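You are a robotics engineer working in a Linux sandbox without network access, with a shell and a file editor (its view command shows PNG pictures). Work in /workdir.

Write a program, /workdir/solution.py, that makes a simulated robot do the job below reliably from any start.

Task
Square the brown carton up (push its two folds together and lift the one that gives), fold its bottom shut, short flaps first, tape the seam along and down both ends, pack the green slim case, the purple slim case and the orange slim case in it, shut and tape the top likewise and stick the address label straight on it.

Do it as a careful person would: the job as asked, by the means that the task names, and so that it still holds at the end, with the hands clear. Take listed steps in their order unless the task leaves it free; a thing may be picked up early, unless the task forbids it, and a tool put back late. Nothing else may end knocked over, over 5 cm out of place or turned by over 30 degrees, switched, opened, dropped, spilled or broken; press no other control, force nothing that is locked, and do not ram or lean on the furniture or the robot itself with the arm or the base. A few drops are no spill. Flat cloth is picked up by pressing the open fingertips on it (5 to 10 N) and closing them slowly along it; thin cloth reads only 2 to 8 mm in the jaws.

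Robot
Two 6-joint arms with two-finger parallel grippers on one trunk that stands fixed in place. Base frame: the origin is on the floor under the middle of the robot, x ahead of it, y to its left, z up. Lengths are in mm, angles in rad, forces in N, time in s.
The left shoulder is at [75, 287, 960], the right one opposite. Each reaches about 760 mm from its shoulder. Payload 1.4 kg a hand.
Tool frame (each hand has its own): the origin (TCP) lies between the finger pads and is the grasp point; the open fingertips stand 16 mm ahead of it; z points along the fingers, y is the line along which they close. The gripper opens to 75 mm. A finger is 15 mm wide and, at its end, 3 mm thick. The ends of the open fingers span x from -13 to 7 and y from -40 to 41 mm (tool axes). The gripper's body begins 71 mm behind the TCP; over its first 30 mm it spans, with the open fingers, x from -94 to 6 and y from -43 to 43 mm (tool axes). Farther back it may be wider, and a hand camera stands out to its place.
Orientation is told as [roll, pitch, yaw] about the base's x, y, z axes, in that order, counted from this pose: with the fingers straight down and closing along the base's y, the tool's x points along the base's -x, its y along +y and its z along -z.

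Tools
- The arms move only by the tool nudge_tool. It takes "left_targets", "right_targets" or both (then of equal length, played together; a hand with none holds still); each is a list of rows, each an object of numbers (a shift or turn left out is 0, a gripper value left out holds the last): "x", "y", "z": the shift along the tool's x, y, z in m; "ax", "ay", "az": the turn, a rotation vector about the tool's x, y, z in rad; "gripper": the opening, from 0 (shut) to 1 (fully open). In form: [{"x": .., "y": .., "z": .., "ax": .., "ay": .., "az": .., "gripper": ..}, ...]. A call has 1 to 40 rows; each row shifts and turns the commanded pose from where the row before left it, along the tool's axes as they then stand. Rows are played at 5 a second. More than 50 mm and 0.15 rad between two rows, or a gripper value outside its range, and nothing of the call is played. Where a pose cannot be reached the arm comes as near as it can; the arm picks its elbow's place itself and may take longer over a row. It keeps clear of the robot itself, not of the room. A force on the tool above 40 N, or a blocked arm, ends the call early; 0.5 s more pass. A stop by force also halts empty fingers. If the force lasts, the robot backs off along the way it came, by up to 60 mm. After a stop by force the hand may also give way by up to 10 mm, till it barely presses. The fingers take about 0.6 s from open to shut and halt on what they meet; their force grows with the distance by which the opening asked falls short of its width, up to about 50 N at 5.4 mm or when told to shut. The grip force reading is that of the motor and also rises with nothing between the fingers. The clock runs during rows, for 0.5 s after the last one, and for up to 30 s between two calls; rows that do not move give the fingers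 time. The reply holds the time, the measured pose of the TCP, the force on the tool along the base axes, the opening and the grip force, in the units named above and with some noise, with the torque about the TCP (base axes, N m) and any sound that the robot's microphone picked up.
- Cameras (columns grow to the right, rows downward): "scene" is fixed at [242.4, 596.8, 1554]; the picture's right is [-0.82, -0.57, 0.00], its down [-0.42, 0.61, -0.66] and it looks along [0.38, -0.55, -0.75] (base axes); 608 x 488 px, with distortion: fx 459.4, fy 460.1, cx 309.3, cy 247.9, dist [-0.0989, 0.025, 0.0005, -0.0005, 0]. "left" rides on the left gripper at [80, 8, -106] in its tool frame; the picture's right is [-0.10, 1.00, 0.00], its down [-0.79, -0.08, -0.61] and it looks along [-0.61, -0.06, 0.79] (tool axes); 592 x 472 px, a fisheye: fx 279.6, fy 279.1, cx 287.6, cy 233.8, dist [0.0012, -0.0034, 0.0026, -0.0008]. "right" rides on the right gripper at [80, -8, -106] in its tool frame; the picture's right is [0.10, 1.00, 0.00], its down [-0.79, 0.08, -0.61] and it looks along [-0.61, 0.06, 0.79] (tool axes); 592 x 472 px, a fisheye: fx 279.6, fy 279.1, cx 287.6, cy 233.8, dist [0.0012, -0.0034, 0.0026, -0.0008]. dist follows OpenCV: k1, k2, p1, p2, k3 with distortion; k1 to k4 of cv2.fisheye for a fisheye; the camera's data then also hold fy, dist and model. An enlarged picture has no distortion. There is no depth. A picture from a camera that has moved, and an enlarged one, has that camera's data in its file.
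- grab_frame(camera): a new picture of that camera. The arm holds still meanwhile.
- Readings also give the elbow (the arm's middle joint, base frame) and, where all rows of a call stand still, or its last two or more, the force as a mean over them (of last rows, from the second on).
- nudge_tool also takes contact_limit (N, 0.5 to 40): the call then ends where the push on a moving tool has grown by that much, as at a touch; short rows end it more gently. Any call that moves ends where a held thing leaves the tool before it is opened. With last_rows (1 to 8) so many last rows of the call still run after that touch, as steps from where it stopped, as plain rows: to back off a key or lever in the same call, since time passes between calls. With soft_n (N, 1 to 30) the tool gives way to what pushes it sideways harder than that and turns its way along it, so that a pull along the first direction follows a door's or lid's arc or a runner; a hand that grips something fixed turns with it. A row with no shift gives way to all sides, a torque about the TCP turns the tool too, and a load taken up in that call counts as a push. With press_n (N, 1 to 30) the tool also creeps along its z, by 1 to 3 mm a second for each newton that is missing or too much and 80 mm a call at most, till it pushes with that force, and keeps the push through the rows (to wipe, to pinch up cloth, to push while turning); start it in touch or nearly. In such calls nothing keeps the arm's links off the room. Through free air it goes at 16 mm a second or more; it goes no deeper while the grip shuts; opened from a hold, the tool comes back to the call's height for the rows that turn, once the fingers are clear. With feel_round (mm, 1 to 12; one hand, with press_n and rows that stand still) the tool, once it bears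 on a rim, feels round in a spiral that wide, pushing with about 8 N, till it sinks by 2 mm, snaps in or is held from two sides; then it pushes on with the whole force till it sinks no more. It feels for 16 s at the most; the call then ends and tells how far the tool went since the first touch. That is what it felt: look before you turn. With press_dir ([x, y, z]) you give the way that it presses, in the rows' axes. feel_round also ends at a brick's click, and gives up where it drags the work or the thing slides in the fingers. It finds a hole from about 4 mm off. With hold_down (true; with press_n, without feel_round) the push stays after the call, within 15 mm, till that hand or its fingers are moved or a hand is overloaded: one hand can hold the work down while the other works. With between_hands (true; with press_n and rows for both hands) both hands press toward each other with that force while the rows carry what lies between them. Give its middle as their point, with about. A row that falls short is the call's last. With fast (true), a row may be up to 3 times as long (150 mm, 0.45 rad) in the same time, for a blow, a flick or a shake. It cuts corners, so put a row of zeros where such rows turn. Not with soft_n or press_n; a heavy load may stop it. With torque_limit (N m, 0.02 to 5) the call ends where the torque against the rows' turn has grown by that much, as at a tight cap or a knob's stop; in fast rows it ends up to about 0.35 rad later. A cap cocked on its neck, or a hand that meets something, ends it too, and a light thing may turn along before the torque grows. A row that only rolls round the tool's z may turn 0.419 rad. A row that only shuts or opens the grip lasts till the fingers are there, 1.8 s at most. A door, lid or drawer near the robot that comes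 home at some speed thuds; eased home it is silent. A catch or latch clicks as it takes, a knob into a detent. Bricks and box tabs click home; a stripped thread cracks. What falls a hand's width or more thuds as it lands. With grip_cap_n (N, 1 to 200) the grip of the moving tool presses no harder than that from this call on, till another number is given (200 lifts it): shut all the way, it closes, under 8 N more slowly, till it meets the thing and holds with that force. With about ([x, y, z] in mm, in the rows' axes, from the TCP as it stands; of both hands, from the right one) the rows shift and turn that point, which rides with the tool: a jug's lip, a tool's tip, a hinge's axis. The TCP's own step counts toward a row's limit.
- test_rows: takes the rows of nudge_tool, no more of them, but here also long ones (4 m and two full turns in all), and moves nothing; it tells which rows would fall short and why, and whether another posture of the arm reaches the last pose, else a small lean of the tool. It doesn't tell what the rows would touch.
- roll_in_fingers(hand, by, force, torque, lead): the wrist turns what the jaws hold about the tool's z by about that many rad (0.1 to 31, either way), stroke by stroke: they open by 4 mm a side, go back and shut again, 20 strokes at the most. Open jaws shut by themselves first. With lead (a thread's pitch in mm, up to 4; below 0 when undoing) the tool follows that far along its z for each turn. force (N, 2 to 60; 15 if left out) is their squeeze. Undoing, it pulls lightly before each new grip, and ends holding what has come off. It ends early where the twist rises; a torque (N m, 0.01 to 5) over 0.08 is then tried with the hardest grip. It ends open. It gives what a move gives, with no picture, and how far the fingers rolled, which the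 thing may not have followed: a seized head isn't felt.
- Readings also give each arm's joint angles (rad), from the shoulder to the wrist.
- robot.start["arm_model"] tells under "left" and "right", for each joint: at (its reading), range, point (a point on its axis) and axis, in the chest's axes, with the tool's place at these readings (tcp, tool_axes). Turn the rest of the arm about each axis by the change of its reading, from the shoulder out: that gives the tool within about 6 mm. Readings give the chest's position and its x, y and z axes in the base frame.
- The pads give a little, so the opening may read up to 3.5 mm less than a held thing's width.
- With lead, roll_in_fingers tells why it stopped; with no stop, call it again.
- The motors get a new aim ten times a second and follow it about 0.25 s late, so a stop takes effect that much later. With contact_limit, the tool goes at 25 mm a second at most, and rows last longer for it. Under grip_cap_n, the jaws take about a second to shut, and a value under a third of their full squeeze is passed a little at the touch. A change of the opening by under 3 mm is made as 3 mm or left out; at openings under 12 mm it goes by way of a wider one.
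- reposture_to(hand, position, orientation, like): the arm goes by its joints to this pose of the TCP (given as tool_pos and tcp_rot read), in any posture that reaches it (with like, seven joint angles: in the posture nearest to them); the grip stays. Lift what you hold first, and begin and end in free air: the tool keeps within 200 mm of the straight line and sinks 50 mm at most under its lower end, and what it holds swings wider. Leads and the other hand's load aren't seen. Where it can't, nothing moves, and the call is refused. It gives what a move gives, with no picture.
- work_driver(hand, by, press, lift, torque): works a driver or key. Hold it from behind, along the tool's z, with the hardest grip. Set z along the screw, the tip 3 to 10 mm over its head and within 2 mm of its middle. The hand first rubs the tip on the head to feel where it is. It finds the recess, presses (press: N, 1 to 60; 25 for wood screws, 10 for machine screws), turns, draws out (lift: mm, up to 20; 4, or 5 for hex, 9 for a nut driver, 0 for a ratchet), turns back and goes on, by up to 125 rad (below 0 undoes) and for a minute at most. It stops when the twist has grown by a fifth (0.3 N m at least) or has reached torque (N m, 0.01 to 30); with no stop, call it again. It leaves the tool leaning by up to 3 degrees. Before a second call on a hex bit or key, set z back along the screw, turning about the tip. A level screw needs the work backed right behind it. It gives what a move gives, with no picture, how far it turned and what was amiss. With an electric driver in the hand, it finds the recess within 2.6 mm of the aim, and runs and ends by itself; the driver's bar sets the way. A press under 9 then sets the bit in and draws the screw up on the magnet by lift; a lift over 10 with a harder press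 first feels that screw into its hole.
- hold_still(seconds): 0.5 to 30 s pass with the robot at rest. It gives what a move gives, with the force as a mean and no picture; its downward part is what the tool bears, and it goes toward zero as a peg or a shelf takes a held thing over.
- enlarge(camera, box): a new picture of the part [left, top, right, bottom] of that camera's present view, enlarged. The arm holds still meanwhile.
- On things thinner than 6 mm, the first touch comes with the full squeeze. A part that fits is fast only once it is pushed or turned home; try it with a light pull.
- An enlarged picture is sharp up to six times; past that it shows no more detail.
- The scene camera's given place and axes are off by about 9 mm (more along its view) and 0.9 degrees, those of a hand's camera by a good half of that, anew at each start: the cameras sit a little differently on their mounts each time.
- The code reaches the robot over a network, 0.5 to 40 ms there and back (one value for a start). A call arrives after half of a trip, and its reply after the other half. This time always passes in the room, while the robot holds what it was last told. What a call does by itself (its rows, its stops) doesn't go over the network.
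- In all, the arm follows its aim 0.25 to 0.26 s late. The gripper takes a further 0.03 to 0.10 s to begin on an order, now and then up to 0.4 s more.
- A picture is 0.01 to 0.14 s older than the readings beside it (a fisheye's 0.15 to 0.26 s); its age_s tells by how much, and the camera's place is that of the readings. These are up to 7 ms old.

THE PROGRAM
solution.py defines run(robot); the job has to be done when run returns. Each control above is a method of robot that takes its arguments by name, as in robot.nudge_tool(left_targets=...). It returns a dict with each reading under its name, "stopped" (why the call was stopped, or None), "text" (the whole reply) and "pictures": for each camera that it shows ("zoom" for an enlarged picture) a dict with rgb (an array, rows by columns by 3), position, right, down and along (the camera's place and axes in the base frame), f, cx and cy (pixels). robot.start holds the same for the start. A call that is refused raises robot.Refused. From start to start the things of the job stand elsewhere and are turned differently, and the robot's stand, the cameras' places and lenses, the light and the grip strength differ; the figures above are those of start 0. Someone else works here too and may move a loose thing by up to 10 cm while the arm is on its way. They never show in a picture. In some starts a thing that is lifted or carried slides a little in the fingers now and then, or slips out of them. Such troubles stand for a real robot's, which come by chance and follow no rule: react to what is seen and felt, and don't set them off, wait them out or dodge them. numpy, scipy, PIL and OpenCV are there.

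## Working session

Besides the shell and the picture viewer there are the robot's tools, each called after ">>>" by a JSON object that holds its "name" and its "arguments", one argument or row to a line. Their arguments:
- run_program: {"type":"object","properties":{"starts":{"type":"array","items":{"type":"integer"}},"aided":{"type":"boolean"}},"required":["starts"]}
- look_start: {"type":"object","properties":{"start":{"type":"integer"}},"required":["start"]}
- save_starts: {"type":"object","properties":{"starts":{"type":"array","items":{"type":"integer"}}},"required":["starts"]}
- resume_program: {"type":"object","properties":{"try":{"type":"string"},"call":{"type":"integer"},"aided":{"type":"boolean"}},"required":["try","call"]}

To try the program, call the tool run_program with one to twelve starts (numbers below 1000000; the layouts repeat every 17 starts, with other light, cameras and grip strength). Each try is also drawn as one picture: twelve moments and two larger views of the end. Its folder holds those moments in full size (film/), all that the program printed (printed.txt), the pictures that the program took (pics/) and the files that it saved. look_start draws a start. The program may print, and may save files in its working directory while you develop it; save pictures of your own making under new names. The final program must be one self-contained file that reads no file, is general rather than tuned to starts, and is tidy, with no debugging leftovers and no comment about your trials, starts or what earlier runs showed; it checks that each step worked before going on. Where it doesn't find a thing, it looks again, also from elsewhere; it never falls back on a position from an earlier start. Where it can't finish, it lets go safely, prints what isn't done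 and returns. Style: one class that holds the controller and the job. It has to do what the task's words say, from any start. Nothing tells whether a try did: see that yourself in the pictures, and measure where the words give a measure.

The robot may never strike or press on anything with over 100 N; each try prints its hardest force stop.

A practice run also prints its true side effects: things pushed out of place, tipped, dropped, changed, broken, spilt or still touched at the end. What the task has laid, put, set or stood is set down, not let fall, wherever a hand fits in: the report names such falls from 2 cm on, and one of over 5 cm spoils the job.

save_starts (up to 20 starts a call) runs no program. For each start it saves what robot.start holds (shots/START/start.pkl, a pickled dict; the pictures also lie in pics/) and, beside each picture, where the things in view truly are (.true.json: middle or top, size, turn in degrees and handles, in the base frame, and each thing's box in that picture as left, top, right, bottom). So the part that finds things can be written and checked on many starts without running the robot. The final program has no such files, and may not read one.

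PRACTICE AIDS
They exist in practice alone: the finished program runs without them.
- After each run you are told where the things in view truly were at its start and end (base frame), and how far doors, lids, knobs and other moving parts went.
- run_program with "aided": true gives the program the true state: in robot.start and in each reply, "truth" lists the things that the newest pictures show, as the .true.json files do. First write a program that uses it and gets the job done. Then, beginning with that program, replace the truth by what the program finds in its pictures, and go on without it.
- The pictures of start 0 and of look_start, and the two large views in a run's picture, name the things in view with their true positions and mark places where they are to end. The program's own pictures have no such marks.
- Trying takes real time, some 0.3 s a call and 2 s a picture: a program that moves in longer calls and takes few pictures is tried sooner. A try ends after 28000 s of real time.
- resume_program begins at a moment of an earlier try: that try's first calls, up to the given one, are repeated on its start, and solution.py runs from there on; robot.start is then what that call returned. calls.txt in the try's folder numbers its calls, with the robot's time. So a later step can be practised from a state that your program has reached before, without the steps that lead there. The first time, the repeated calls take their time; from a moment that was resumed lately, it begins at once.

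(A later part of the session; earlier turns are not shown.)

```bash
cd /workdir; cat src/0_geometry.py src/4_motion.py src/5_find.py
```

```text
"""Sets up a flat carton, packs three cases into it, tapes it shut and labels it.

Lengths are in mm, forces in N, joint angles in rad and all other angles in degrees.
"""
from collections import namedtuple

import cv2
import numpy as np
from scipy.optimize import lsq_linear
from scipy.spatial.transform import Rotation

HANDS = ('left', 'right')
CAMERAS = HANDS + ('scene',)
SIDE = {'left': 1, 'right': -1}
X, Y, UP = np.eye(3)
ZERO = np.zeros(3)
FINGERS_DOWN = np.diag([-1., 1., -1.])
TABLE = 740.

# The arms: joint ranges, servo stiffness (N m/rad), and the lag that friction leaves when a joint moves up or down.
LOW = np.array([-2.583, -1.536, 0.45, -1.536, 0.22, -2.059])
HIGH = np.array([3.019, 2.059, 3.054, 1.536, 2.92, 2.059])
STIFFNESS = np.array([80., 80., 80., 10., 10., 10.])
FRICTION_UP = np.array([7.5, 16.5, 15., 15.5, 15.5, 15.5]) / 1000
FRICTION_DOWN = np.array([-5., -21., -18., -19., -15., -12.]) / 1000
# What the motors do not read: the links' give per N m of gravity and per rad of servo lag, and the first joint's play.
SAG = np.radians([0., .05, .03, .27, .63, 1.3])
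FLEX = np.array([.05, .05, .03, .11, .17, .2])
PLAY = np.array([.0022, 0., 0., 0., 0., 0.])
TIP = np.array([-1., 0., 16.])

# The tool point `at` is to be at p, with the tool's axes R, and to push with `force` there.
Aim = namedtuple('Aim', 'p R at force grip', defaults=(TIP, ZERO, None))


def vec(*values):
    return np.array(values, float)


def length(v):
    return float(np.sqrt(np.dot(v, v)))


def unit(v):
    return np.asarray(v, float) / length(v)


def cross(a, b):
    return vec(a[1] * b[2] - a[2] * b[1], a[2] * b[0] - a[0] * b[2], a[0] * b[1] - a[1] * b[0])


def cos(degrees):
    return np.cos(np.radians(degrees))


def sin(degrees):
    return np.sin(np.radians(degrees))


def heading(v):
    return float(np.degrees(np.arctan2(v[1], v[0])))


def matrix(rotation_vector):
    return cv2.Rodrigues(np.asarray(rotation_vector, float))[0]


def rotvec(R):
    return Rotation.from_matrix(R).as_rotvec()


def turn(axis, degrees):
    return matrix(unit(axis) * np.radians(degrees))


def leaned(x, top=ZERO):
    """Tool axes with the fingers down and x along `x`, then the wrist leaned toward `top` by its length in degrees."""
    x = unit(x)
    return matrix(np.radians(cross(UP, top))) @ np.column_stack([x, cross(-UP, x), -UP])


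def shifted(aim, by=ZERO, **changes):
    return aim._replace(**{'p': aim.p + by, 'grip': None, **changes})


def chain(hand, q):
    """The joints' places and axes, and the TCP with the tool's axes."""
    s = SIDE[hand]
    base = vec(60, 300 * s, 960)
    swing = matrix(UP * -s * q[0])
    upper, fore, wrist = (swing @ matrix(Y * angle) for angle in np.cumsum(q[1:4]))
    neck = wrist @ matrix(X * -s * (q[4] - np.pi / 2))
    tool = neck @ matrix(UP * -s * q[5])
    shoulder = base + 20 * swing[:, 0]
    elbow = shoulder + 264 * upper[:, 2]
    pitch = elbow + fore @ vec(-60, 0, 245)
    centre = pitch + 74 * wrist[:, 2]
    axes = [-s * UP, swing[:, 1], swing[:, 1], swing[:, 1], -s * wrist[:, 0], -s * neck[:, 2]]
    places = [base, shoulder, elbow, pitch, centre, centre]
    return np.array(places), np.array(axes), centre + tool @ vec(44, 0, 166.3), tool


def forward(hand, q):
    return chain(hand, q)[2:]


def jacobian(hand, q, at=ZERO):
    """Motion of the tool point `at` (m) and turn of the tool per rad of each joint."""
    places, axes, p, R = chain(hand, q)
    return np.vstack([np.cross(axes, (p + R @ at - places) / 1000).T, axes.T])


def inverse(hand, p, R):
    s = SIDE[hand]
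    centre = p - R @ vec(44, 0, 166.3) - vec(60, 300 * s, 960)
    yaw = np.arctan2(centre[1], centre[0])
    M = matrix(UP * -yaw) @ R
    pitch = (np.arctan2(M[0, 2], M[2, 2]) + .5) % (2 * np.pi) - .5
    side = -np.arcsin(np.clip(M[1, 2], -1, 1))
    N = matrix(X * -side) @ matrix(Y * -pitch) @ M
    out, high = np.hypot(*centre[:2]) - 20 - 74 * np.sin(pitch), centre[2] - 74 * np.cos(pitch)
    fore = np.hypot(60, 245)
    bend = np.arccos(np.clip((out ** 2 + high ** 2 - 264 ** 2 - fore ** 2) / (2 * 264 * fore), -1, 1))
    q2 = np.arctan2(out, high) - np.arctan2(fore * np.sin(bend), 264 + fore * np.cos(bend))
    q3 = bend + np.arctan2(60, 245)
    return vec(-s * yaw, q2, q3, pitch - q2 - q3, np.pi / 2 - s * side, -s * np.arctan2(N[1, 0], N[0, 0]))


def gravity(hand, q):
    """The torque of the arm's own weight on each joint."""
    places, axes, p, R = chain(hand, q)
    centres = np.vstack([(places[1:4] + places[2:5]) / 2, places[4], p + R @ vec(-35, 0, -95)])
    weights = np.triu(np.tile(9.81 * vec(1.2, 1., .4, .4, .7), (6, 1)), -1)
    levers = (weights @ centres - weights.sum(1)[:, None] * places) / 1000
    return (np.cross(levers, -UP) * axes).sum(1)


def flex(hand, q, lag):
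    """How far the links stand from where the motors read them, their fixed offsets aside."""
    return SAG * gravity(hand, q) - FLEX * lag - PLAY * np.tanh(lag / .003)


class CartonJob:
    """The controller of both arms and the job that it does."""

    def __init__(self, robot):
        self.robot = robot
        self.reading = dict(robot.start)
        self.sounds = []
        self.errors = dict(zip(CAMERAS, np.zeros(SPREAD.shape)))
        self.greys, self.places, self.twists = {}, {}, {}
        self.table, self.work, self.packing, self.room, self.gun_home = TABLE, None, None, None, None
        self.roller_at, self.aside, self.lane, self.packed, self.labelled = ROLLER, 0., 0., {}, False
        self.held, self.screens = dict.fromkeys(HANDS), []
        self.sent, self.lead, self.aim, self.wanted = {}, {}, {}, {}
        self.stand_still()

    @staticmethod
    def require(condition, trouble):
        if not condition:
            raise RuntimeError(trouble)

    # ---- Moving the arms ----

    def call(self, control, **arguments):
        try:
            reply = getattr(self.robot, control)(**arguments)
        except self.robot.Refused as refusal:
            raise RuntimeError(f'{control} was refused: {refusal}') from None
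        self.reading.update({name: value for name, value in reply.items() if name != 'pictures'})
        self.sounds += [line for line in reply['text'].split('\n') if line.startswith('heard')]
        return reply

    def motors(self, hand):
        return np.delete(self.reading[hand + '_joint angles'], 2)

    def joints(self, hand):
        """The joints' true angles."""
        q = self.motors(hand)
        return q + self.errors[hand][:6] + flex(hand, q, self.sent[hand] - q)

    def point(self, hand, at=None):
        p, R = forward(hand, self.joints(hand))
        return p + R @ (self.aim[hand].at if at is None else at)

    def opening(self, hand):
        return self.reading[hand + '_grip_width']

    def stand_still(self):
        """Takes the arms' present places as their aims, as the robot does after a stop."""
        for hand in HANDS:
            self.sent[hand], self.lead[hand] = self.motors(hand), np.zeros(6)
            self.aim_here(hand)

    def aim_here(self, hand, force=ZERO):
        self.wanted[hand] = self.joints(hand)
        p, R = forward(hand, self.wanted[hand])
        self.aim[hand] = Aim(p + R @ TIP, R, TIP, force)

    def lag_for(self, hand, q, aim):
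        """The servo lag that bears the hand's load and makes the aim's force."""
        weight, centre = WEIGHTS.get(self.held[hand], (0., ZERO))
        torque = jacobian(hand, q, aim.at)[:3].T @ aim.force + weight * jacobian(hand, q, centre)[2]
        return torque / STIFFNESS

    def joint_range(self, hand):
        return LOW + self.errors[hand][:6] + .04, HIGH + self.errors[hand][:6] - .04

    def slack(self, hand, aim):
        """How far (rad) an aim keeps inside the joints' ranges, or its camera (per 200 mm) from the robot's stand."""
        q = inverse(hand, aim.p - aim.R @ aim.at, aim.R)
        low, high = self.joint_range(hand)
        x, y, z = aim.p + aim.R @ (vec(85, 0, -126) - aim.at)
        stand = min(max(x - 190, z - 880), max(np.hypot(x - 60, abs(y) - 300) - 105, z - 1030))
        return min((q - low).min(), (high - q).min(), stand / 200)

    def clearance(self, hand, aim, *names, **places):
        """How far the arm at this aim keeps from these things, where they lie or at the places given."""
        parts = robot_parts(hand, inverse(hand, aim.p - aim.R @ aim.at, aim.R), aim.grip or 0)
        points = np.vstack([(part + part[:, None]).reshape(-1, 3) / 2 for part in parts])
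        places.update({name: self.places[name] for name in names})
        local = {name: (points - place[:3]) @ turn(UP, place[3]) for name, place in places.items()}
        return min(np.maximum(low - local[name], local[name] - high).max(1).min() for name in places for low, high in BOXES[name])

    def roomiest(self, hand, aims, enough=.15):
        """The first aim with enough slack, or else the one with the most."""
        return max(aims, key=lambda aim: min(self.slack(hand, aim), enough))

    def solve(self, hand, aim, near):
        """True joint angles for an aim. Where the joints run out, the tool's axes give way before its point does."""
        q = inverse(hand, aim.p - aim.R @ aim.at, aim.R)
        low, high = self.joint_range(hand)
        if (q > low).all() and (q < high).all():
            return q
        q, weights = np.clip(near, low, high), vec(1, 1, 1, .03, .03, .03)
        for _ in range(30):
            p, R = forward(hand, q)
            miss = np.r_[(aim.p - p - R @ aim.at) / 1000, rotvec(aim.R @ R.T)] * weights
            system = np.vstack([jacobian(hand, q, aim.at) * weights[:, None], .01 * np.eye(6)])
            bounds = np.maximum(low - q, -.2), np.minimum(high - q, .2)
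            step = lsq_linear(system, np.r_[miss, np.zeros(6)], bounds, 'bvls').x
            q = q + step
            if abs(step).max() < 5e-4:
                break
        return q

    def command_for(self, hand, q, aim):
        """Motor angles that bring the joints to q against friction, load and the aim's force."""
        self.lead[hand] = np.clip(self.lead[hand] + 12 * (q - self.wanted[hand]), np.minimum(FRICTION_DOWN, self.lead[hand]),
                                  np.maximum(FRICTION_UP, self.lead[hand]))
        self.wanted[hand] = q
        lag = self.lead[hand] + self.lag_for(hand, q, aim)
        return np.clip(q - self.errors[hand][:6] - flex(hand, q, lag) + lag, LOW + .003, HIGH - .003)

    def leg(self, ends, step, swing, by_joints):
        """The motor angles of each hand on its way to its next aim."""
        starts, count = {}, 1
        for hand, end in ends.items():
            old, q = self.aim[hand], self.wanted[hand]
            start = Aim(old.p + old.R @ (end.at - old.at), old.R, end.at, old.force)
            spin = rotvec(start.R.T @ end.R)
            travel = self.solve(hand, end, np.clip(inverse(hand, end.p - end.R @ end.at, end.R), LOW, HIGH)) - q if by_joints else 0
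            starts[hand] = start, spin, q, travel
            count = max(count, length(end.p - start.p) / step, length(end.force - start.force) / 4,
                        np.degrees(max(length(spin), np.abs(travel).max())) / swing)
        count = int(np.ceil(count - 1e-6))
        for share in np.arange(1, count + 1) / count:
            row = {}
            for hand, (start, spin, q, travel) in starts.items():
                end = self.aim[hand] = ends[hand]
                aim = Aim(start.p + share * (end.p - start.p), start.R @ matrix(share * spin), end.at,
                          start.force + share * (end.force - start.force))
                q = q + share * travel if by_joints else self.solve(hand, aim, self.wanted[hand])
                row[hand] = self.command_for(hand, q, aim), end.grip
            yield row

    def rows_to(self, targets):
        """Rows for nudge_tool that lead to these motor angles, each within the tool's limits."""
        count = 1
        while True:
            rows = {hand: [] for hand in targets}
            for hand, (q, grip) in targets.items():
                poses = [forward(hand, angles) for angles in np.linspace(self.sent[hand], q, count + 1)]
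                for (p0, R0), (p1, R1) in zip(poses, poses[1:]):
                    rows[hand].append(np.r_[R0.T @ (p1 - p0) / 1000, rotvec(R0.T @ R1)].round(9))
            if all(length(row[:3]) < .049 and length(row[3:]) < .148 for hand in rows for row in rows[hand]):
                break
            count += 1
        for hand, (q, grip) in targets.items():
            self.sent[hand] = q
            opening = {} if grip is None else {'gripper': float(np.clip(grip / 75, 0, 1))}
            rows[hand] = [dict(zip(('x', 'y', 'z', 'ax', 'ay', 'az'), row.tolist()), **opening) for row in rows[hand]]
        return rows

    def move(self, left=None, right=None, step=25, swing=6, rest=1, by_joints=False, again=True, **options):
        """Takes each hand through its aim or list of aims, `step` mm and `swing` degrees a row at most."""
        ways = {hand: [way] if isinstance(way, Aim) else list(way) for hand, way in zip(HANDS, (left, right)) if way}
        rows = {hand: [] for hand in ways}
        for i in range(max(map(len, ways.values()))):
            for targets in self.leg({hand: way[min(i, len(way) - 1)] for hand, way in ways.items()}, step, swing, by_joints):
                for hand, more in self.rows_to(targets).items():
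                    rows[hand] += more
        rows = {hand: rows[hand] + [{'x': 0.}] * rest for hand in rows}
        for first in range(0, len(next(iter(rows.values()))), 40):
            reply = self.call('nudge_tool', **{hand + '_targets': rows[hand][first:first + 40] for hand in rows}, **options)
            if reply['stopped']:
                self.stand_still()
                raise RuntimeError(f"the arms were stopped: {reply['stopped']}")
            if 'out of reach' in reply['text']:
                self.regain_command(*ways)
                miss = max(length(self.point(hand, way[-1].at) - way[-1].p) for hand, way in ways.items())
                self.require(miss < (70 if again else 25), 'an arm could not reach its place')
                if again:
                    self.move(**{hand: way[-1] for hand, way in ways.items()}, step=step, rest=rest, again=False, **options)
                return

    def regain_command(self, *hands):
        """Orders the arms to where they stand, so that their command is known again after rows that fell short."""
        for hand in hands:
            self.sent[hand], self.lead[hand] = self.motors(hand), np.zeros(6)
            self.call('reposture_to', hand=hand, position=list(self.reading[hand + '_tool_pos']),
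                      orientation=list(self.reading[hand + '_tcp_rot']), like=list(self.reading[hand + '_joint angles']))
            self.aim_here(hand)

    def go(self, hand, *aims, **options):
        self.move(**{hand: aims}, **options)

    def together(self, *stages, **options):
        """Moves through stages that each hold an aim for both hands."""
        self.move(**{hand: [stage[hand] for stage in stages] for hand in stages[0]}, **options)

    def grip(self, hands, opening, cap=200):
        self.move(**{hand: shifted(self.aim[hand], grip=opening) for hand in hands}, rest=5, grip_cap_n=cap)

    def settle(self, *hands, within=1.2):
        """Corrects what friction has left of the way to the aims, and learns each joint's lag either way as it does."""
        ways, opposite = {hand: np.sign(self.lead[hand]) * (abs(self.lead[hand]) > .004) for hand in hands}, {}
        for turns in range(7):
            off = [hand for hand in hands if length(self.point(hand) - self.aim[hand].p) > within + 2 * (turns > 3)]
            if not off:
                return
            for hand in off:
                miss = self.wanted[hand] - self.joints(hand)
                lag, way = self.lead[hand] + miss, np.where(abs(miss) < .002, ways[hand], np.sign(miss))
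                guess = np.clip(lag + .85 * np.sign(miss) * (FRICTION_UP - FRICTION_DOWN), .7 * FRICTION_DOWN, .7 * FRICTION_UP)
                known = opposite.setdefault(hand, np.full(6, np.nan))
                lead = np.where(way == ways[hand], lag, np.where(np.isnan(known), guess, known))
                opposite[hand], ways[hand] = np.where(way * ways[hand] < 0, lag, known), way
                self.lead[hand] = np.clip(np.where(abs(miss) < .002, self.lead[hand], lead), 2.2 * FRICTION_DOWN, 2.2 * FRICTION_UP)
            self.move(**{hand: shifted(self.aim[hand]) for hand in off})

    def has_arrived(self, hand, within=7):
        """Whether nothing has held the hand off its aim or above it."""
        miss = self.point(hand) - self.aim[hand].p
        return length(np.maximum(miss, (-np.inf, -np.inf, 0))) < within

    def push(self, hand):
        """The force at the aim's point that the arm exerts beyond friction and load."""
        q, aim = self.motors(hand), self.aim[hand]
        lag = self.sent[hand] - q - self.lead[hand] - self.lag_for(hand, q, aim._replace(force=ZERO))
        J = jacobian(hand, q, aim.at)[:3]
        return np.linalg.solve(J @ (J.T / STIFFNESS[:, None]), J @ lag)

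    def touch(self, aims, way, force, search=24):
        """Moves each hand on from its aim along `way` till it is held back, and presses there with `force`."""
        going = dict(aims)
        for depth in range(4, search + 1, 5):
            self.move(**{hand: shifted(aim, way * depth) for hand, aim in going.items()}, step=8)
            going = {hand: aim for hand, aim in going.items() if (self.aim[hand].p - self.point(hand)) @ way < 3.5}
            if not going:
                break
        self.require(not going, 'a hand did not meet what it reached for')
        self.move(**{hand: shifted(aim, way * ((self.point(hand) - aim.p) @ way), force=aim.force + way * force)
                     for hand, aim in aims.items()})

    def posture(self, hand, degrees, grip=0):
        return Aim(*forward(hand, np.radians(degrees)), ZERO, grip=grip)

    def park(self, *hands, grip=0):
        self.move(**{hand: self.posture(hand, SURVEY[hand][0], grip) for hand in hands}, by_joints=True)
        self.regain_command(*hands)

    # ---- Calibration ----

    def look(self, camera):
        """A new picture with the camera's true place and axes."""
        shot = dict(self.call('grab_frame', camera=camera)['pictures'][camera], camera=camera, table=self.greys.get(camera))
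        shot['arms'] = {hand: (self.joints(hand), self.opening(hand)) for hand in HANDS}
        poses = {hand: forward(hand, self.joints(hand)) for hand in HANDS}
        shot['screens'] = [part @ R.T + p for hand, (p, R) in poses.items() for part in HELD.get(self.held[hand], ())]
        place, axes = shot['position'], np.column_stack([shot['right'], shot['down'], shot['along']])
        if camera in HANDS:
            p, R = self.reading[camera + '_tool_pos'], self.reading[camera + '_tcp_rot']
            R = Rotation.from_euler('xyz', R).as_matrix() @ FINGERS_DOWN
            place, axes = R.T @ (place - p), R.T @ axes
            shot['angles'] = self.joints(camera) - self.errors[camera][:6]
        shot['mount'] = place, Rotation.from_matrix(axes).as_matrix()
        return self.placed(shot, self.errors[camera])

    @staticmethod
    def placed(shot, error):
        p, R = forward(shot['camera'], shot['angles'] + error[:6]) if 'angles' in shot else (ZERO, np.eye(3))
        place, axes = shot['mount']
        return dict(shot, place=p + R @ (place + error[6:9]), axes=R @ matrix(error[9:12]) @ axes, stretch=error[12])

    def survey(self):
        """Pictures of the room from many postures of both arms."""
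        self.park(*HANDS)
        shots = [self.look('scene')]
        for hand in HANDS:
            for degrees in SURVEY[hand][1:]:
                self.go(hand, self.posture(hand, degrees), by_joints=True, step=45, swing=8, rest=2)
                shots.append(self.look(hand))
            self.park(hand)
        return shots

    def calibrate(self):
        """Fits the joint offsets and camera mounts so that all sightings of each landmark meet."""
        shots = self.survey()
        picture, landmark, ray = sightings(shots)
        camera = np.array([CAMERAS.index(shot['camera']) for shot in shots])
        angle = np.arccos(ray[:, 2]) + 1e-9
        free = np.flatnonzero(SPREAD)

        def errors(x):
            return np.bincount(free, x * SPREAD.flat[free], SPREAD.size).reshape(SPREAD.shape)

        def misses(x, weights):
            error = errors(x)
            views = [self.placed(shot, error[c]) for shot, c in zip(shots, camera)]
            wide = angle * (1 + error[camera[picture], 12])
            local = np.column_stack([ray[:, :2] * (np.sin(wide) / np.sin(angle))[:, None], np.cos(wide)])
            directions = (np.array([view['axes'] for view in views])[picture] @ local[:, :, None])[:, :, 0]
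            return ray_misses(np.array([view['place'] for view in views])[picture], directions, landmark, weights ** 2)

        def residuals(x, weights, scale):
            return np.r_[(misses(x, weights) * weights[:, None]).ravel() / (5 * scale), x]

        x, weights = np.zeros(len(free)), np.ones(len(ray))
        for scale in np.geomspace(.04, .002, 12):
            for _ in range(3):
                miss = np.linalg.norm(misses(x, weights), axis=1)
                weights = 1 / (1 + (miss / (2 * scale)) ** 2)
            now = residuals(x, weights, scale)
            J = np.array([residuals(x + 1e-3 * nudge, weights, scale) - now for nudge in np.eye(len(x))]).T * 1e3
            x = x - np.linalg.solve(J.T @ J, J.T @ now)
        self.require(np.median(miss) < .005, 'the cameras could not be calibrated')
        self.errors = dict(zip(CAMERAS, errors(x)))
        for hand in HANDS:
            self.aim_here(hand)
        self.greys = {camera: table_colour(self.look(camera)) for camera in CAMERAS}

    # ---- Finding things ----

    def looks(self, cameras=CAMERAS):
        return [self.look(camera) for camera in cameras]

    def search(self, see, cameras=CAMERAS, shots=None):
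        """What `see` makes of these cameras' pictures. While that is None, their hands look from elsewhere."""
        found = see(shots or self.looks(cameras))
        if found is not None or 'scene' not in cameras:
            return found
        free = [hand for hand in HANDS if hand in cameras]
        before = {hand: self.aim[hand] for hand in free}
        self.retreat(*free)
        above = {hand: self.aim[hand] for hand in free}
        for degrees in LOOKOUTS[:len(free) + 1]:
            if found is None:
                self.move(**{hand: self.posture(hand, degrees, None) for hand in free}, by_joints=True, rest=2)
                found = see(self.looks(cameras))
        self.together(above, by_joints=True)
        self.together(before)
        return found

    def spot(self, name, shots, near=None):
        """Place and heading of a thing on the table, or None if these pictures do not show it."""
        kind, shape, size, height, radius = THINGS[name]
        shots = [dict(shot, screens=shot['screens'] + self.screens) for shot in shots]
        centre, reach = (vec(500, 100, 0), 560) if near is None else (vec(*near[:2], 0), radius + 110)
        guess = sweep(shots, kind, size, centre + UP * (self.table + height), reach) - (0, 0, height, 0)
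        flips = (0,) if shape is not gun_shape else (0, 180) if near is None else (180 * (cos(guess[3] - near[3]) < 0),)
        fits = [fit(shots, kind, shape, guess + (0, 0, 0, flip), (6, 6, 2, 3), radius) for flip in flips]
        place, quality = max(fits, key=lambda found: found[1])
        apart = name not in CASES or leftover(shots, kind, shape(*place), radius) < .3
        return place if quality > .5 and apart and abs(place[2] - self.table) < 25 else None

    def find(self, name, cameras=CAMERAS, shots=None):
        """Where a thing lies now. It is sought where it lay before, and then all over the table."""

        def see(pictures):
            found = self.spot(name, pictures, self.places.get(name))
            return self.spot(name, pictures) if found is None and name in self.places else found

        place = self.search(see, cameras, shots)
        self.require(place is not None, f'the {name} was not found')
        self.places[name] = place
        return place

    def retreat(self, *hands, height=300):
        """Lifts these hands straight up till they pass over all that stands on the table."""
        for hand in hands:
            self.aim_here(hand)
        low = {hand: self.table + height - self.point(hand)[2] for hand in hands}
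        if any(rise > 0 for rise in low.values()):
            self.move(**{hand: shifted(self.aim[hand], UP * rise) for hand, rise in low.items() if rise > 0})

    def come_to(self, find, hover):
        """Takes the hands to hover(place) and looks again, till the thing is still where they went."""
        place = find()
        for _ in range(4):
            self.move(**hover(place), by_joints=True, rest=2)
            earlier, place = place, find()
            if length(place[:2] - earlier[:2]) < 15:
                return place
        raise RuntimeError('a thing kept moving')

    def match(self, shape, guesses, steps, shots):
        """The values of the carton's shape near one of the guesses, or None if the pictures show no such shape."""
        fits = [fit(shots, 'card', shape, guess, steps, 290) for guess in guesses]
        fits = [(values, quality, leftover(shots, 'card', shape(*values), 290)) for values, quality in fits]
        values, quality, left = max(fits, key=lambda found: found[1] - 2 * found[2])
        if quality < .85 - .05 * len(self.packed) or left > .06:
            return None
        self.screens = shape(*values)
        return values

    def follow(self, shape, guesses, steps, cameras=CAMERAS):
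        values = self.search(lambda shots: self.match(shape, guesses, steps, shots), cameras)
        self.require(values is not None, 'the carton is not as it should be')
        return values
```

```bash
cd /workdir; cat src/8_tape.py src/92_job.py; cat dev/h.py
```

```text
    # ---- Taping ----

    @staticmethod
    def on_handle(place, along, height=0., grip=None, head_first=True):
        """The left hand on the lying gun's handle, with its camera or its back toward the gun's head."""
        origin, ahead, _ = axes_of(place)
        return Aim(origin + along * ahead + UP * (25 + height), leaned(ahead if head_first else -ahead), ZERO, grip=grip)

    def take_gun(self, along, head_first):
        """Grips the lying gun's handle and tells where the gun lay."""

        def find():
            return np.r_[self.find('tape gun', ('scene', 'left'))[:2], self.table, self.places['tape gun'][3]]

        place = self.come_to(find, lambda found: {'left': self.on_handle(found, along, 110, 60, head_first)})
        self.go('left', self.on_handle(place, along, 35, 60, head_first))
        self.settle('left', within=2)
        self.go('left', self.on_handle(place, along, 0, 60, head_first), step=12)
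        self.settle('left', within=2)
        self.require(self.has_arrived('left'), 'the hand did not get down round the handle of the tape gun')
        self.grip(['left'], 0)
        self.require(17 < self.opening('left') < 27, 'the hand missed the handle of the tape gun')
        return place

    def slide_gun(self, goal):
        """Slides the gun on the table to another place and heading."""
        for _ in range(3):
            place = self.find('tape gun')
            if length(place[:2] - goal[:2]) < 25 and abs(place[3] - goal[3]) < 10:
                return
            goal = np.r_[goal[:2], self.table, goal[3]]
            along = max((20, 0, -20, -40), key=lambda along: min(
                .1, *(self.slack('left', self.on_handle(end, along, 35, head_first=False)) for end in (place, goal))))
            place = self.take_gun(along, False)
            self.go('left', *(self.on_handle(place + share * (goal - place), along, 2, head_first=False) for share in (.33, .67, 1)),
                    step=12, swing=4)
            self.settle('left', within=4)
            self.let_gun_go(goal)
        raise RuntimeError('the tape gun could not be slid into place')

    def let_gun_go(self, place):
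        self.places['tape gun'], self.held['left'] = place, None
        self.aim_here('left')
        self.grip(['left'], 60)
        self.go('left', shifted(self.aim['left'], 110 * UP))
        self.park('left')

    def gun_rest(self):
        """Where the gun lies between uses, turned so that the left hand can take it head first."""
        return vec(self.work[0] + 10, 335, self.table, 100)

    def turn_gun(self):
        self.slide_gun(self.gun_rest())

    def fetch_gun(self):
        place = self.take_gun(46, True)
        self.held['left'], self.roller_at, self.aside = 'tape gun', ROLLER, self.lane
        self.go('left', self.on_handle(place, 46, 130), step=15)

    def lay_gun_down(self):
        place = self.gun_rest()
        self.go('left', self.on_handle(place, 46, 170), by_joints=True)
        self.go('left', self.on_handle(place, 46, 25), step=15)
        self.held['left'] = None
        self.go('left', self.on_handle(place, 46, 0), step=6)
        self.let_gun_go(place)

    def check_gun(self):
        """Sees by its hub how the gun sits in the fingers, and so where its roller is."""
        shot = dict(self.look('left'), screens=[])
        p, R = forward('left', self.joints('left'))
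        slid, quality = fit([shot], 'red', lambda *slid: [(HUB + slid) @ R.T + p], ZERO, (4, 2, 4), 70)
        self.require(quality > .8 and (abs(slid) < (25, 10, 15)).all(), 'the tape gun slipped in the fingers')
        aim, self.roller_at = self.aim['left'], ROLLER + slid * (1, 0, .7)
        self.aim['left'] = shifted(aim, aim.R @ (self.roller_at - aim.at), at=self.roller_at)

    def roller(self, along, high, lean=0., aside=0.):
        """The gun's roller at this place over the seam, its handle leaning ahead by `lean`, which draws it to the left."""
        middle, u, v = self.box()
        x = -UP * cos(lean) - u * sin(lean)
        return Aim(middle + along * u + (self.aside + aside - 3 - lean / 16) * v + UP * (52.5 + high),
                   np.column_stack([x, cross(-v, x), -v]), self.roller_at)

    def gun_aside(self):
        """The way to a pause beside the carton. It ends upward, or the gun's sag would read as a blocked arm."""
        return [self.roller(-100, high, aside=110) for high in (55, 75)]

    def roll(self, aim, normal, force):
        """Rolls on to the aim, pressing on the face with this outward normal, and tells whether tape unrolled."""
        here, drag, heard = self.point('left'), self.push('left'), len(self.sounds)
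        self.require(abs((here - aim.p) @ normal) < 32, 'the roller lost the carton')
        v = self.box()[2]
        way = cross(v, normal)
        drag = way * np.clip(.9 * drag @ way, -4, 4) + v * np.clip(.9 * drag @ v, -3, 1.5)
        self.aim['left'] = shifted(self.aim['left'], normal * ((here - self.aim['left'].p) @ normal))
        self.move(shifted(aim, normal * ((here - aim.p) @ normal), force=drag - force * normal),
                  self.braced(.8 * force * normal), step=8, swing=3.5)
        return self.unrolled(heard)

    def unrolled(self, since):
        return any('rip' in sound for sound in self.sounds[since:])

    def lay(self, normal, force, *stations):
        """Rolls through the stations; where the tape stays silent, goes back and tries a little to either side."""
        last = 0
        for self.aside in self.aside + vec(0, -9, 9):
            since = self.roller(*stations[last]).p
            for i in range(last, len(stations)):
                if self.roll(self.roller(*stations[i]), normal, force):
                    last, since = i, self.point('left')
                elif length(cross(self.point('left') - since, normal)) > 24:
                    break
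            else:
                return
            for station in stations[i], stations[max(last - 1, 0)]:
                self.roll(self.roller(*station), normal, 2)
            last = max(last - 1, 0)
        raise RuntimeError('the tape did not take')

    def braced(self, against=ZERO):
        return shifted(self.aim['right'], force=self.aim['right'].force * UP + against * (1, 1, 0))

    def on_carton(self, hand):
        """The hand's point along the seam, across it and over the top."""
        middle, u, v = self.box()
        return (self.point(hand) - middle - 52.5 * UP) @ np.column_stack([u, v, UP])

    def tape_near_end(self):
        """Rolls up the near end and onto the top. That is one move, since at rest there the sag reads as a blocked arm."""
        u = self.box()[1]
        self.go('left', *self.gun_aside(), by_joints=True)
        self.check_gun()
        for self.aside, entry in zip(self.aside + vec(0, -9, 9), (70, 0, 0)):
            stations = ((-155, -20, 0), (-148, -62, 0), (-146, -62, 0), (-133, -62, 1),
                        *((-121, high, 7) for high in (-62, -62, *range(-62, -11, 5), -11)), (-121, -11, 1), (-125, 40, 0), (-90, 40, 0))
            way = [self.roller(-155, 40, aside=entry),
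                   *(shifted(self.roller(along, high), force=push * u) for along, high, push in stations),
                   self.roller(-90, 20), shifted(self.roller(-90, 14), force=-2 * UP)]
            heard = len(self.sounds)
            self.move(way, [self.braced(-.8 * aim.force) for aim in way], step=30)
            if self.unrolled(heard):
                return
        raise RuntimeError('the tape did not take')

    def tape_seam(self):
        """Rolls along the seam; the right hand makes way once the tape holds the flaps."""
        _, u, v = self.box()
        self.check_gun()
        self.roll(self.roller(-90, 12), UP, 4)
        self.lay(UP, 8, (-90, 12), (-74, 12), (-58, 12), (-56, 12))
        self.lift_off('right', by=40 * UP - 130 * v + 15 * u)
        self.lay(UP, 9, *((along, 12) for along in range(-50, 31, 20)), (50, 12, 10), (65, 12, 26), (78, 12, 42), (88, 12, 52))
        self.lane = .7 * self.aside
        self.hook()

    def hook(self):
        """Sets both fingers of the right hand over the near edge, as a stop for the carton."""

        def over_edge(height, grip):
            middle, u, _ = self.box()
            return self.roomiest('right', [Aim(middle - 113.5 * u + (52.5 + height) * UP, leaned(-u, -pitch * u),
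                                               HEEL + 24 * SKID, grip=grip) for pitch in range(0, 30, 5)], .1)

        self.go('right', shifted(over_edge(60, 0), -70 * self.box()[2]), over_edge(60, 0), rest=2)
        self.places['carton'] = (self.places['carton'] + self.find_carton(SHUT, cameras=('right',))) / 2
        self.go('right', over_edge(40, 64), over_edge(15, 64), step=12)
        self.touch({'right': over_edge(10, 64)}, -UP, 6, 34)

    def tape_far_end(self):
        """Rolls over the far edge and down that end, where leaning the gun back cuts the tape."""
        u = self.box()[1]
        self.check_gun()
        for along in range(96, 140, 5):
            if self.on_carton('left')[2] > 0:
                self.roll(self.roller(along, 12, 52), UP, 9)
        self.aside -= 8
        self.go('left', self.roller(142, -36, 52), step=6)
        self.settle('left', within=3)
        self.touch({'left': self.roller(132, -36, 52)}, -u, 3, 34)
        for self.aside in self.aside + vec(0, -10, 10):
            if any(self.roll(self.roller(125, high, 52), u, 8) for high in range(-36, -3, 4) if self.on_carton('left')[2] < -15):
                break
            self.roll(self.roller(125, -36, 52), u, 2)
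        self.lay(u, 8, *((125, high, 52) for high in (-30, -40, -50, -62)))
        for lean in (45, 38, 30):
            self.roll(self.roller(125, -62, lean), u, 5)

    def leave_far_end(self):
        v = self.box()[2]
        self.move([self.roller(160, -55, 40), self.roller(175, 30, 5)], self.braced())
        self.lift_off('right', by=80 * UP - 60 * v)
        self.park('right')
        self.go('left', self.roller(0, 70), *self.gun_aside())

    def see_tape(self, top, shots=()):
        """Looks down on the carton, and tells how plainly tape shows on each bit of the two ends and of the seam."""
        _, u, v = self.box()
        for aside in (90, 110):
            self.go('right', Aim(top - aside * v - 20 * u + (aside - 20) * UP, leaned(v - .6 * u)), by_joints=True, rest=2)
            shots = [*shots, *self.looks(('right', 'scene'))]
            self.park('right')
            faces = tape_shown(shots, top, u, v)
            if len(faces[1]) > 6:
                return faces
        raise RuntimeError('the top of the carton does not show')

    def check_tape(self):
        """Looks at the seam and at both ends, and tells whether all of them are taped."""
        self.find_carton(SHUT)
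        middle, u, v = self.box()
        top, shots = middle + 52.5 * UP, []
        for hand in HANDS:
            out = SIDE[hand] * (u + .5 * v)
            aim = Aim(top + SIDE[hand] * (130 * u + 100 * v) + 20 * UP, leaned(out, 10 * SIDE[hand] * v))
            self.go(hand, shifted(aim, 60 * UP), by_joints=True)
            self.go(hand, aim, rest=2)
            shots.append(self.look(hand))
            self.retreat(hand)
            self.park(hand)
        return all(len(face) > 1 and face.min() > .15 for face in self.see_tape(top, shots))

    def seal(self):
        """Folds the upper flaps shut and tapes them, from whatever state they are in."""
        self.turn_gun()
        left, right = self.find_carton(OPEN, (60, 60, 0, 0), (88, 88, 47, 47), SHUT)[7:]
        if min(left, right) > 75 and self.check_tape():
            return
        if max(left, right) < 25:
            self.bring(self.work)
            self.fold_short_flaps()
        self.bring(self.work)
        self.fold_last_flap()
        self.hold_seam()
        self.fetch_gun()
        self.tape_near_end()
        self.tape_seam()
        self.tape_far_end()
        self.leave_far_end()
        self.lay_gun_down()
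        self.require(self.check_tape(), 'the tape has a gap')

    # ---- The job ----

    def let_go(self):
        """Sets down or releases what the hands hold, and takes them clear."""
        self.call('hold_still', seconds=1)
        for hand in HANDS:
            if self.opening(hand) < 12 and self.held[hand] != 'address label':
                self.held[hand] = None
        ways = {hand: [Aim(self.point(hand), self.aim[hand].R, self.aim[hand].at,
                           grip=None if self.held[hand] else self.opening(hand) + 12)] for hand in HANDS}
        upright = self.held['left'] and self.aim['left'].R[2, 0] < -.4
        if self.held['left']:
            rise = np.clip(self.box()[0][2] + 150 - self.point('left', ROLLER)[2], 0, 200 if upright else 40)
            aside = upright * max(110 - self.on_carton('left')[1], 0) * self.box()[2]
            ways['left'] += [shifted(ways['left'][0], by) for by in (rise * UP, rise * UP + aside)]
        self.move(**ways, step=15, rest=4)
        if 'carton' in self.places and tuple(self.places['carton'][4:7]) == (90, 0, 0):
            self.leave_carton()
        if self.held['left']:
            self.retreat('right')
            self.park('right')
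            if upright:
                self.go('left', *self.gun_aside())
            self.regain_command('left')
            self.lay_gun_down()
        self.retreat('right')
        self.retreat('left')
        self.park('left')
        if self.held['right'] in CASES:
            self.put_case_back(self.held['right'])
        elif self.held['right']:
            self.put_label_back()
        self.held['right'] = None
        self.park('right')

    def attempt(self, step, tries=4):
        """Does a step, and after each trouble lets go and begins it anew. Tells whether it got done."""
        for _ in range(tries):
            try:
                step()
                return True
            except RuntimeError as trouble:
                print(f'Trouble: {trouble}.')
            for _ in range(3):
                try:
                    self.let_go()
                    break
                except RuntimeError as trouble:
                    print(f'Trouble in letting go: {trouble}.')
        return False

    def steps(self):
        return {'calibrating the cameras': self.calibrate, 'finding the things': self.take_stock,
                'squaring the carton up': self.set_up, 'shutting and taping the bottom': self.seal,
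                'turning the carton over': self.set_upright, 'packing the cases': self.pack,
                'shutting and taping the top': self.seal, 'sticking the label on': self.label}

    def run(self):
        undone = self.steps()
        for name, step in self.steps().items():
            if not self.attempt(step):
                break
            del undone[name]
        if self.gun_home is not None and not self.attempt(lambda: self.slide_gun(self.gun_home)):
            undone['putting the tape gun back'] = None
        print('Not done: ' + ', '.join(undone) + '.' if undone else 'The carton is packed, taped and labelled.')


def run(robot):
    CartonJob(robot).run()
"""dev harness: logging, pictures, truth, checkpoints"""
import sys,os,pickle,copy,inspect,time,traceback
sys.path[:0]=['/workdir','/workdir/dev']
_src=''.join(open(f).read() for f in sorted(__import__('glob').glob('/workdir/src/[0-9]*.py')))
open('core_used.py','w').write(_src); sys.path.insert(0,os.getcwd()); sys.dont_write_bytecode=True
from core_used import *
np.set_printoptions(precision=1,suppress=True,linewidth=200)
def I(v): return str(np.round(np.asarray(v,float)).astype(int).tolist()).replace(' ','')
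SKIP=('robot','lf','tf')
class Dev(CartonJob):
    def __init__(s,robot,resume=None):
        s.n=0; s.lf=open('log.txt','w'); s.tf=open('trace.txt','w'); s.truth={}; s.fresh={}
        CartonJob.__init__(s,robot); s.note(robot.start)
        if resume:
            t,c=resume; d=pickle.load(open(f'/workdir/runs/{t}/ck{c}.pk','rb')); s.__dict__.update(d); s.reading.update({k:v for k,v in robot.start.items() if k!='pictures'})
            for f in d.get('extra',{}): pass
    def note(s,r):
        if r.get('truth') is not None:
            s.fresh={t['name']:t for t in r['truth']}; s.truth.update(s.fresh)
    def log(s,*a): print(*a,file=s.lf,flush=True); print('==',*a,file=s.tf,flush=True)
    def ck(s,tag=''):
        pickle.dump({k:v for k,v in s.__dict__.items() if k not in SKIP},open(f'ck{s.n}.pk','wb')); s.log('CK',s.n,tag,'t%.0f'%s.reading['clock'])
    def call(s,control,**k):
        r=CartonJob.call(s,control,**k); s.n+=1; s.note(r)
        if control=='nudge_tool' and s.held['left']:
            o=[]
            for h in HANDS:
                (p,R),(p2,R2)=forward(h,s.sent[h]),forward(h,s.motors(h)); o+=[I(p-p2),'%.0f %.2f'%(length(p-p2),length(rotvec(R@R2.T))),'F',s.reading[h+'_force'],'%.1f'%length(vec(*s.reading[h+'_force']))]
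            print('      lag',s.n,len(k.get('left_targets',[])),*o,'STOP' if r['stopped'] else '',file=s.tf)
        for l in r['text'].split('\n'):
            if not l.startswith(('clock','stops so','left_','right_','chest','left joints','right joints')) and l.strip() and control!='grab_frame': (s.log if not l.startswith('heard') else lambda *a:print(*a,file=s.tf))('  #%d>>'%s.n,l[:170])
        return r
    def where(s):
        return '<'.join(f'{f.function}:{f.lineno}' for f in inspect.stack(0)[2:6] if f.function not in('go','together','move','grip','run','<module>','look','where'))[:60]
    def move(s,left=None,right=None,**k):
        try: CartonJob.move(s,left,right,**k)
        finally:
            for h,w in zip(HANDS,(left,right)):
                if w:
                    a=s.aim[h]; R=forward(h,s.joints(h))[1]
                    print(f"#{s.n} t{s.reading['clock']:.0f} {s.where()} {h[0]} p{I(s.point(h))} e{I(s.point(h)-a.p)} r{I(np.degrees(rotvec(R@a.R.T)))} F{I(s.push(h))} g{s.opening(h):.0f} m{s.slack(h,a):.2f}",file=s.tf,flush=True)
    def look(s,camera,name=None):
        shot=CartonJob.look(s,camera); nm=f'p{s.n:03d}_{name or camera}'
        if not getattr(s,'nopics',0):
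            cv2.imwrite(nm+'.png',shot['rgb'][:,:,::-1]); pickle.dump(dict(shot,truth=s.fresh,where=s.where()),open(nm+'.pkl','wb'))
        return shot
    def T(s,name=''): return s.truth[('brown carton '+name).strip()]
    def flaps(s,end='bottom'): return ' '.join('%s%.0f'%(n[0],s.truth.get(f'brown carton {n} {end} flap',{'now':-99})['now']) for n in('left','right','front','back'))+' sq%.0f'%s.T('left wall')['now']
    def spot(s,name,shots,near=None):
        p=CartonJob.spot(s,name,shots,near); tn={'flat carton':'brown carton','tape gun':'red tape gun'}.get(name,name.replace(' case',' slim case')); t=s.truth.get(tn); o=''
        if t and p is not None:
            c=vec(*t['centre']); yaw=t['yaw']
            if name=='flat carton': c=c+turn(UP,yaw)@vec(85,0,0)
            if name=='tape gun': c=c+turn(UP,yaw)@vec(-91,-16,0)
            if name in('flat carton','address label'): yaw+=90
            o='d'+I([*(p[:2]-c[:2]),(p[3]-yaw+90)%180-90])
        print('spot',name,None if p is None else I(p),o,'q%.2f'%QL[-1],file=s.tf if p is not None else s.lf,flush=True); return p
    def match(s,shape,g,*a,**k):
        p=CartonJob.match(s,shape,g,*a,**k); print('follow#%d'%s.n,shape.__name__,None if p is None else I(p),'q',np.round(QL[-len(g):],2).tolist(),'l',np.round(LL[-len(g):],2).tolist(),s.tru(),file=s.tf if p is not None or 'lies_open' in s.where() else s.lf,flush=True); return p
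    def tru(s):
        try:
            f,k,l,r=(vec(*s.T(n)['centre']) for n in('','back wall','left wall','right wall')); c=(f+k+l+r)/4; v=f-k; v*=np.sign(v[1])
            return 'TRUE '+I([*c,heading(v)-90])+' B '+s.flaps()+' T '+s.flaps('top')[:-5]
        except KeyError: return 'TRUE ?'
import core_used as _C
QL=[0];LL=[0]; _fit,_lo=_C.fit,_C.leftover
def _f(*a,**k):
    r=_fit(*a,**k); QL.append(float(r[1])); return r
def _l(*a,**k):
    r=_lo(*a,**k); LL.append(float(r)); return r
_C.fit,_C.leftover=_f,_l
def steps(s,*names):
    for n in names:
        getattr(s,n)(); s.ck(n+' '+s.tru())
def go(robot,fn,resume=None,cls=Dev):
    s=cls(robot,resume)
    try: fn(s)
    except Exception as e: s.log('EXC',repr(e),[f'{f.name}:{f.lineno}' for f in traceback.extract_tb(e.__traceback__)[1:]]); print('EXC',repr(e)[:150])
def auto(robot,plan,redo=0,cls=Dev):
    """plan: list of step names or callables; a resumed run goes on after the step of its checkpoint"""
    import glob
    res=None
    if robot.start['clock']>1:
        c=[]
        for f in sorted(glob.glob('/workdir/runs/*/ck*.pk'))[::-1][:400]:
            try: d=pickle.load(open(f,'rb')); r=d['reading']
            except Exception: continue
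            c.append((abs(r['clock']-robot.start['clock'])/10+sum(length(vec(*r[h+'_tool_pos'])-robot.start[h+'_tool_pos']) for h in HANDS),len(c),f,d['n']))
        e,_,f,n=min(c); res=f.split('/')[-2],n
    def main(s):
        if res: s.log('resumed',res,'%.2f'%e)
        k=plan.count(0)
        for i,st in list(enumerate(plan))[k:]:
            s.nopics=st=='calibrate'
            if isinstance(st,str): n,*a=st.split(':'); getattr(s,n)(*a)
            else: st(s)
            s.stage=i+1; s.ck((st if isinstance(st,str) else st.__name__)+' '+s.tru())
    go(robot,main,res,cls)
def _fo(s,hand,flap,a,b,_f=CartonJob.fold_on):
    try: _f(s,hand,flap,a,b)
    finally:
        if s.truth: s.note(s.call('grab_frame',camera='scene')); print('   ',flap,b,'tw',s.twists[flap],s.tru(),file=s.tf)
Dev.fold_on=_fo
def _ro(s,aim,n,f,_f=CartonJob.roll):
    k=len(s.sounds); r=_f(s,aim,n,f); c,u,v=s.box(); B=np.c_[u,v,UP]
    snd=[x[7:] for x in s.sounds[k:]]
    print('    roll',I((s.point('left')-c-52.5*UP)@B),I(s.push('left')@B),I((s.point('right')-c-52.5*UP)@B),snd,troller(s) if s.truth and DEEP[0] and (DEEP[0]>1 or n[2]<.5 or s.on_carton('left')[0]>80) else '',file=s.tf); return r
DEEP=[0]
def troller(s):
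    s.note(s.call('grab_frame',camera='scene')); t=s.fresh.get('red tape gun')
    if not t or 'centre' not in t: return '?'
    try:
        z=forward('left',s.joints('left'))[1][:,2]; a=unit(vec(*t['centre'])-t['handles'][0]); b=unit(cross(z,a)); x=a*cos(9.7)+b*sin(9.7); y=cross(z,x); p=vec(*t['centre'])+141.5*x+50.5*y
        f,k,l,r=(vec(*s.T(n)['centre']) for n in('','back wall','left wall','right wall')); c=(f+k+l+r)/4; v=unit(f-k); v*=np.sign(v[1]); u=unit(l-r); u*=np.sign(u[0]); w=cross(u,v)
        return 'T'+I((p-c-52.5*w)@np.c_[u,v,w])+' tilt%.0f'%np.degrees(u[2])
    except Exception as e: return repr(e)
Dev.roll=_ro
def inhand(s):
    if not s.truth: return
    s.looks(('scene','left')); t=s.fresh.get('red tape gun')
    if t:
        p,R=forward('left',s.joints('left')); s.log('gun centre',I((vec(*t['centre'])-p)@R),'(45,-16,0) handle',[I((vec(*h)-p)@R) for h in t.get('handles',[])],'(-46,0,0) w',s.opening('left'))
def unfold(s,shot,name):
    m,u,v=s.box(); top=m+52.5*UP; o=[]
    for c,a,hl in((top-113.5*u-50*UP,UP,50),(top,u,114),(top+113.5*u-50*UP,-UP,50)):
        g=plane(c,a,v,hl,88,1); o.append(np.dstack([sample(shot,shot['rgb'][:,:,k].astype(np.float32),g) for k in(2,1,0)]))
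    cv2.imwrite(name+'.png',np.hstack(o).astype(np.uint8))
def chk(s):
    s.find_carton((90,90,90,90)); m,u,v=s.box(); top=m+52.5*UP
    unfold(s,s.look('scene'),'u0')
    a=Aim(top+135*u+100*v+20*UP,leaned(u+.5*v,10*v)); s.go('left',shifted(a,60*UP),by_joints=True); s.go('left',a,rest=2); unfold(s,s.look('left'),'u1'); s.retreat('left'); s.park('left')
    a=Aim(top-125*u-100*v+20*UP,leaned(-u-.5*v,-10*v)); s.go('right',shifted(a,60*UP),by_joints=True); s.go('right',a,rest=2); unfold(s,s.look('right'),'u2'); s.retreat('right'); s.park('right')

def _cg(s,_f=CartonJob.check_gun):
    try: _f(s)
    finally: print('    gun',np.round(s.roller_at-ROLLER,1),'q%.2f'%QL[-1],file=s.tf)
Dev.check_gun=_cg

def _w(name,ck=True):
    f=getattr(Dev,name)
    def g(s,*a,**k):
        s.nopics=name=='calibrate'
        try: r=f(s,*a,**k)
        except RuntimeError as e:
            if not getattr(e,'seen',0): e.seen=1; s.log('ERR #%d'%s.n,e,[f'{x.name}:{x.lineno}' for x in traceback.extract_tb(e.__traceback__)[1:] if x.name not in('g','require')],s.tru())
            raise
        if ck: s.ck(name+('' if r is None else '='+str(r))+' '+s.tru())
        else: print('--',name,r,file=s.tf)
        return r
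    setattr(Dev,name,g)
for _n in 'calibrate set_up seal set_upright pack label let_go'.split(): _w(_n)
for _n in 'take_stock drag_flat square stand_up carry shove draw_case slide_gun fold_short_flaps hold_seam tape_near_end tape_seam tape_far_end lay_gun_down check_tape turn_over look_inside take_case put_case take_label lay_label label_is_on tape_is_up'.split(): _w(_n,False)
def full(robot,first=0,pre=None,last=99):
    """the whole job, or from step `first` of a resumed run"""
    def job(s):
        if pre: pre(s)
        st=s.steps(); s.steps=lambda:dict(list(st.items())[first:last]); 
        try: s.run()
        finally: del s.steps
    auto(robot,[job] if not first else [0,job])
SKIP=SKIP+('steps',)
```

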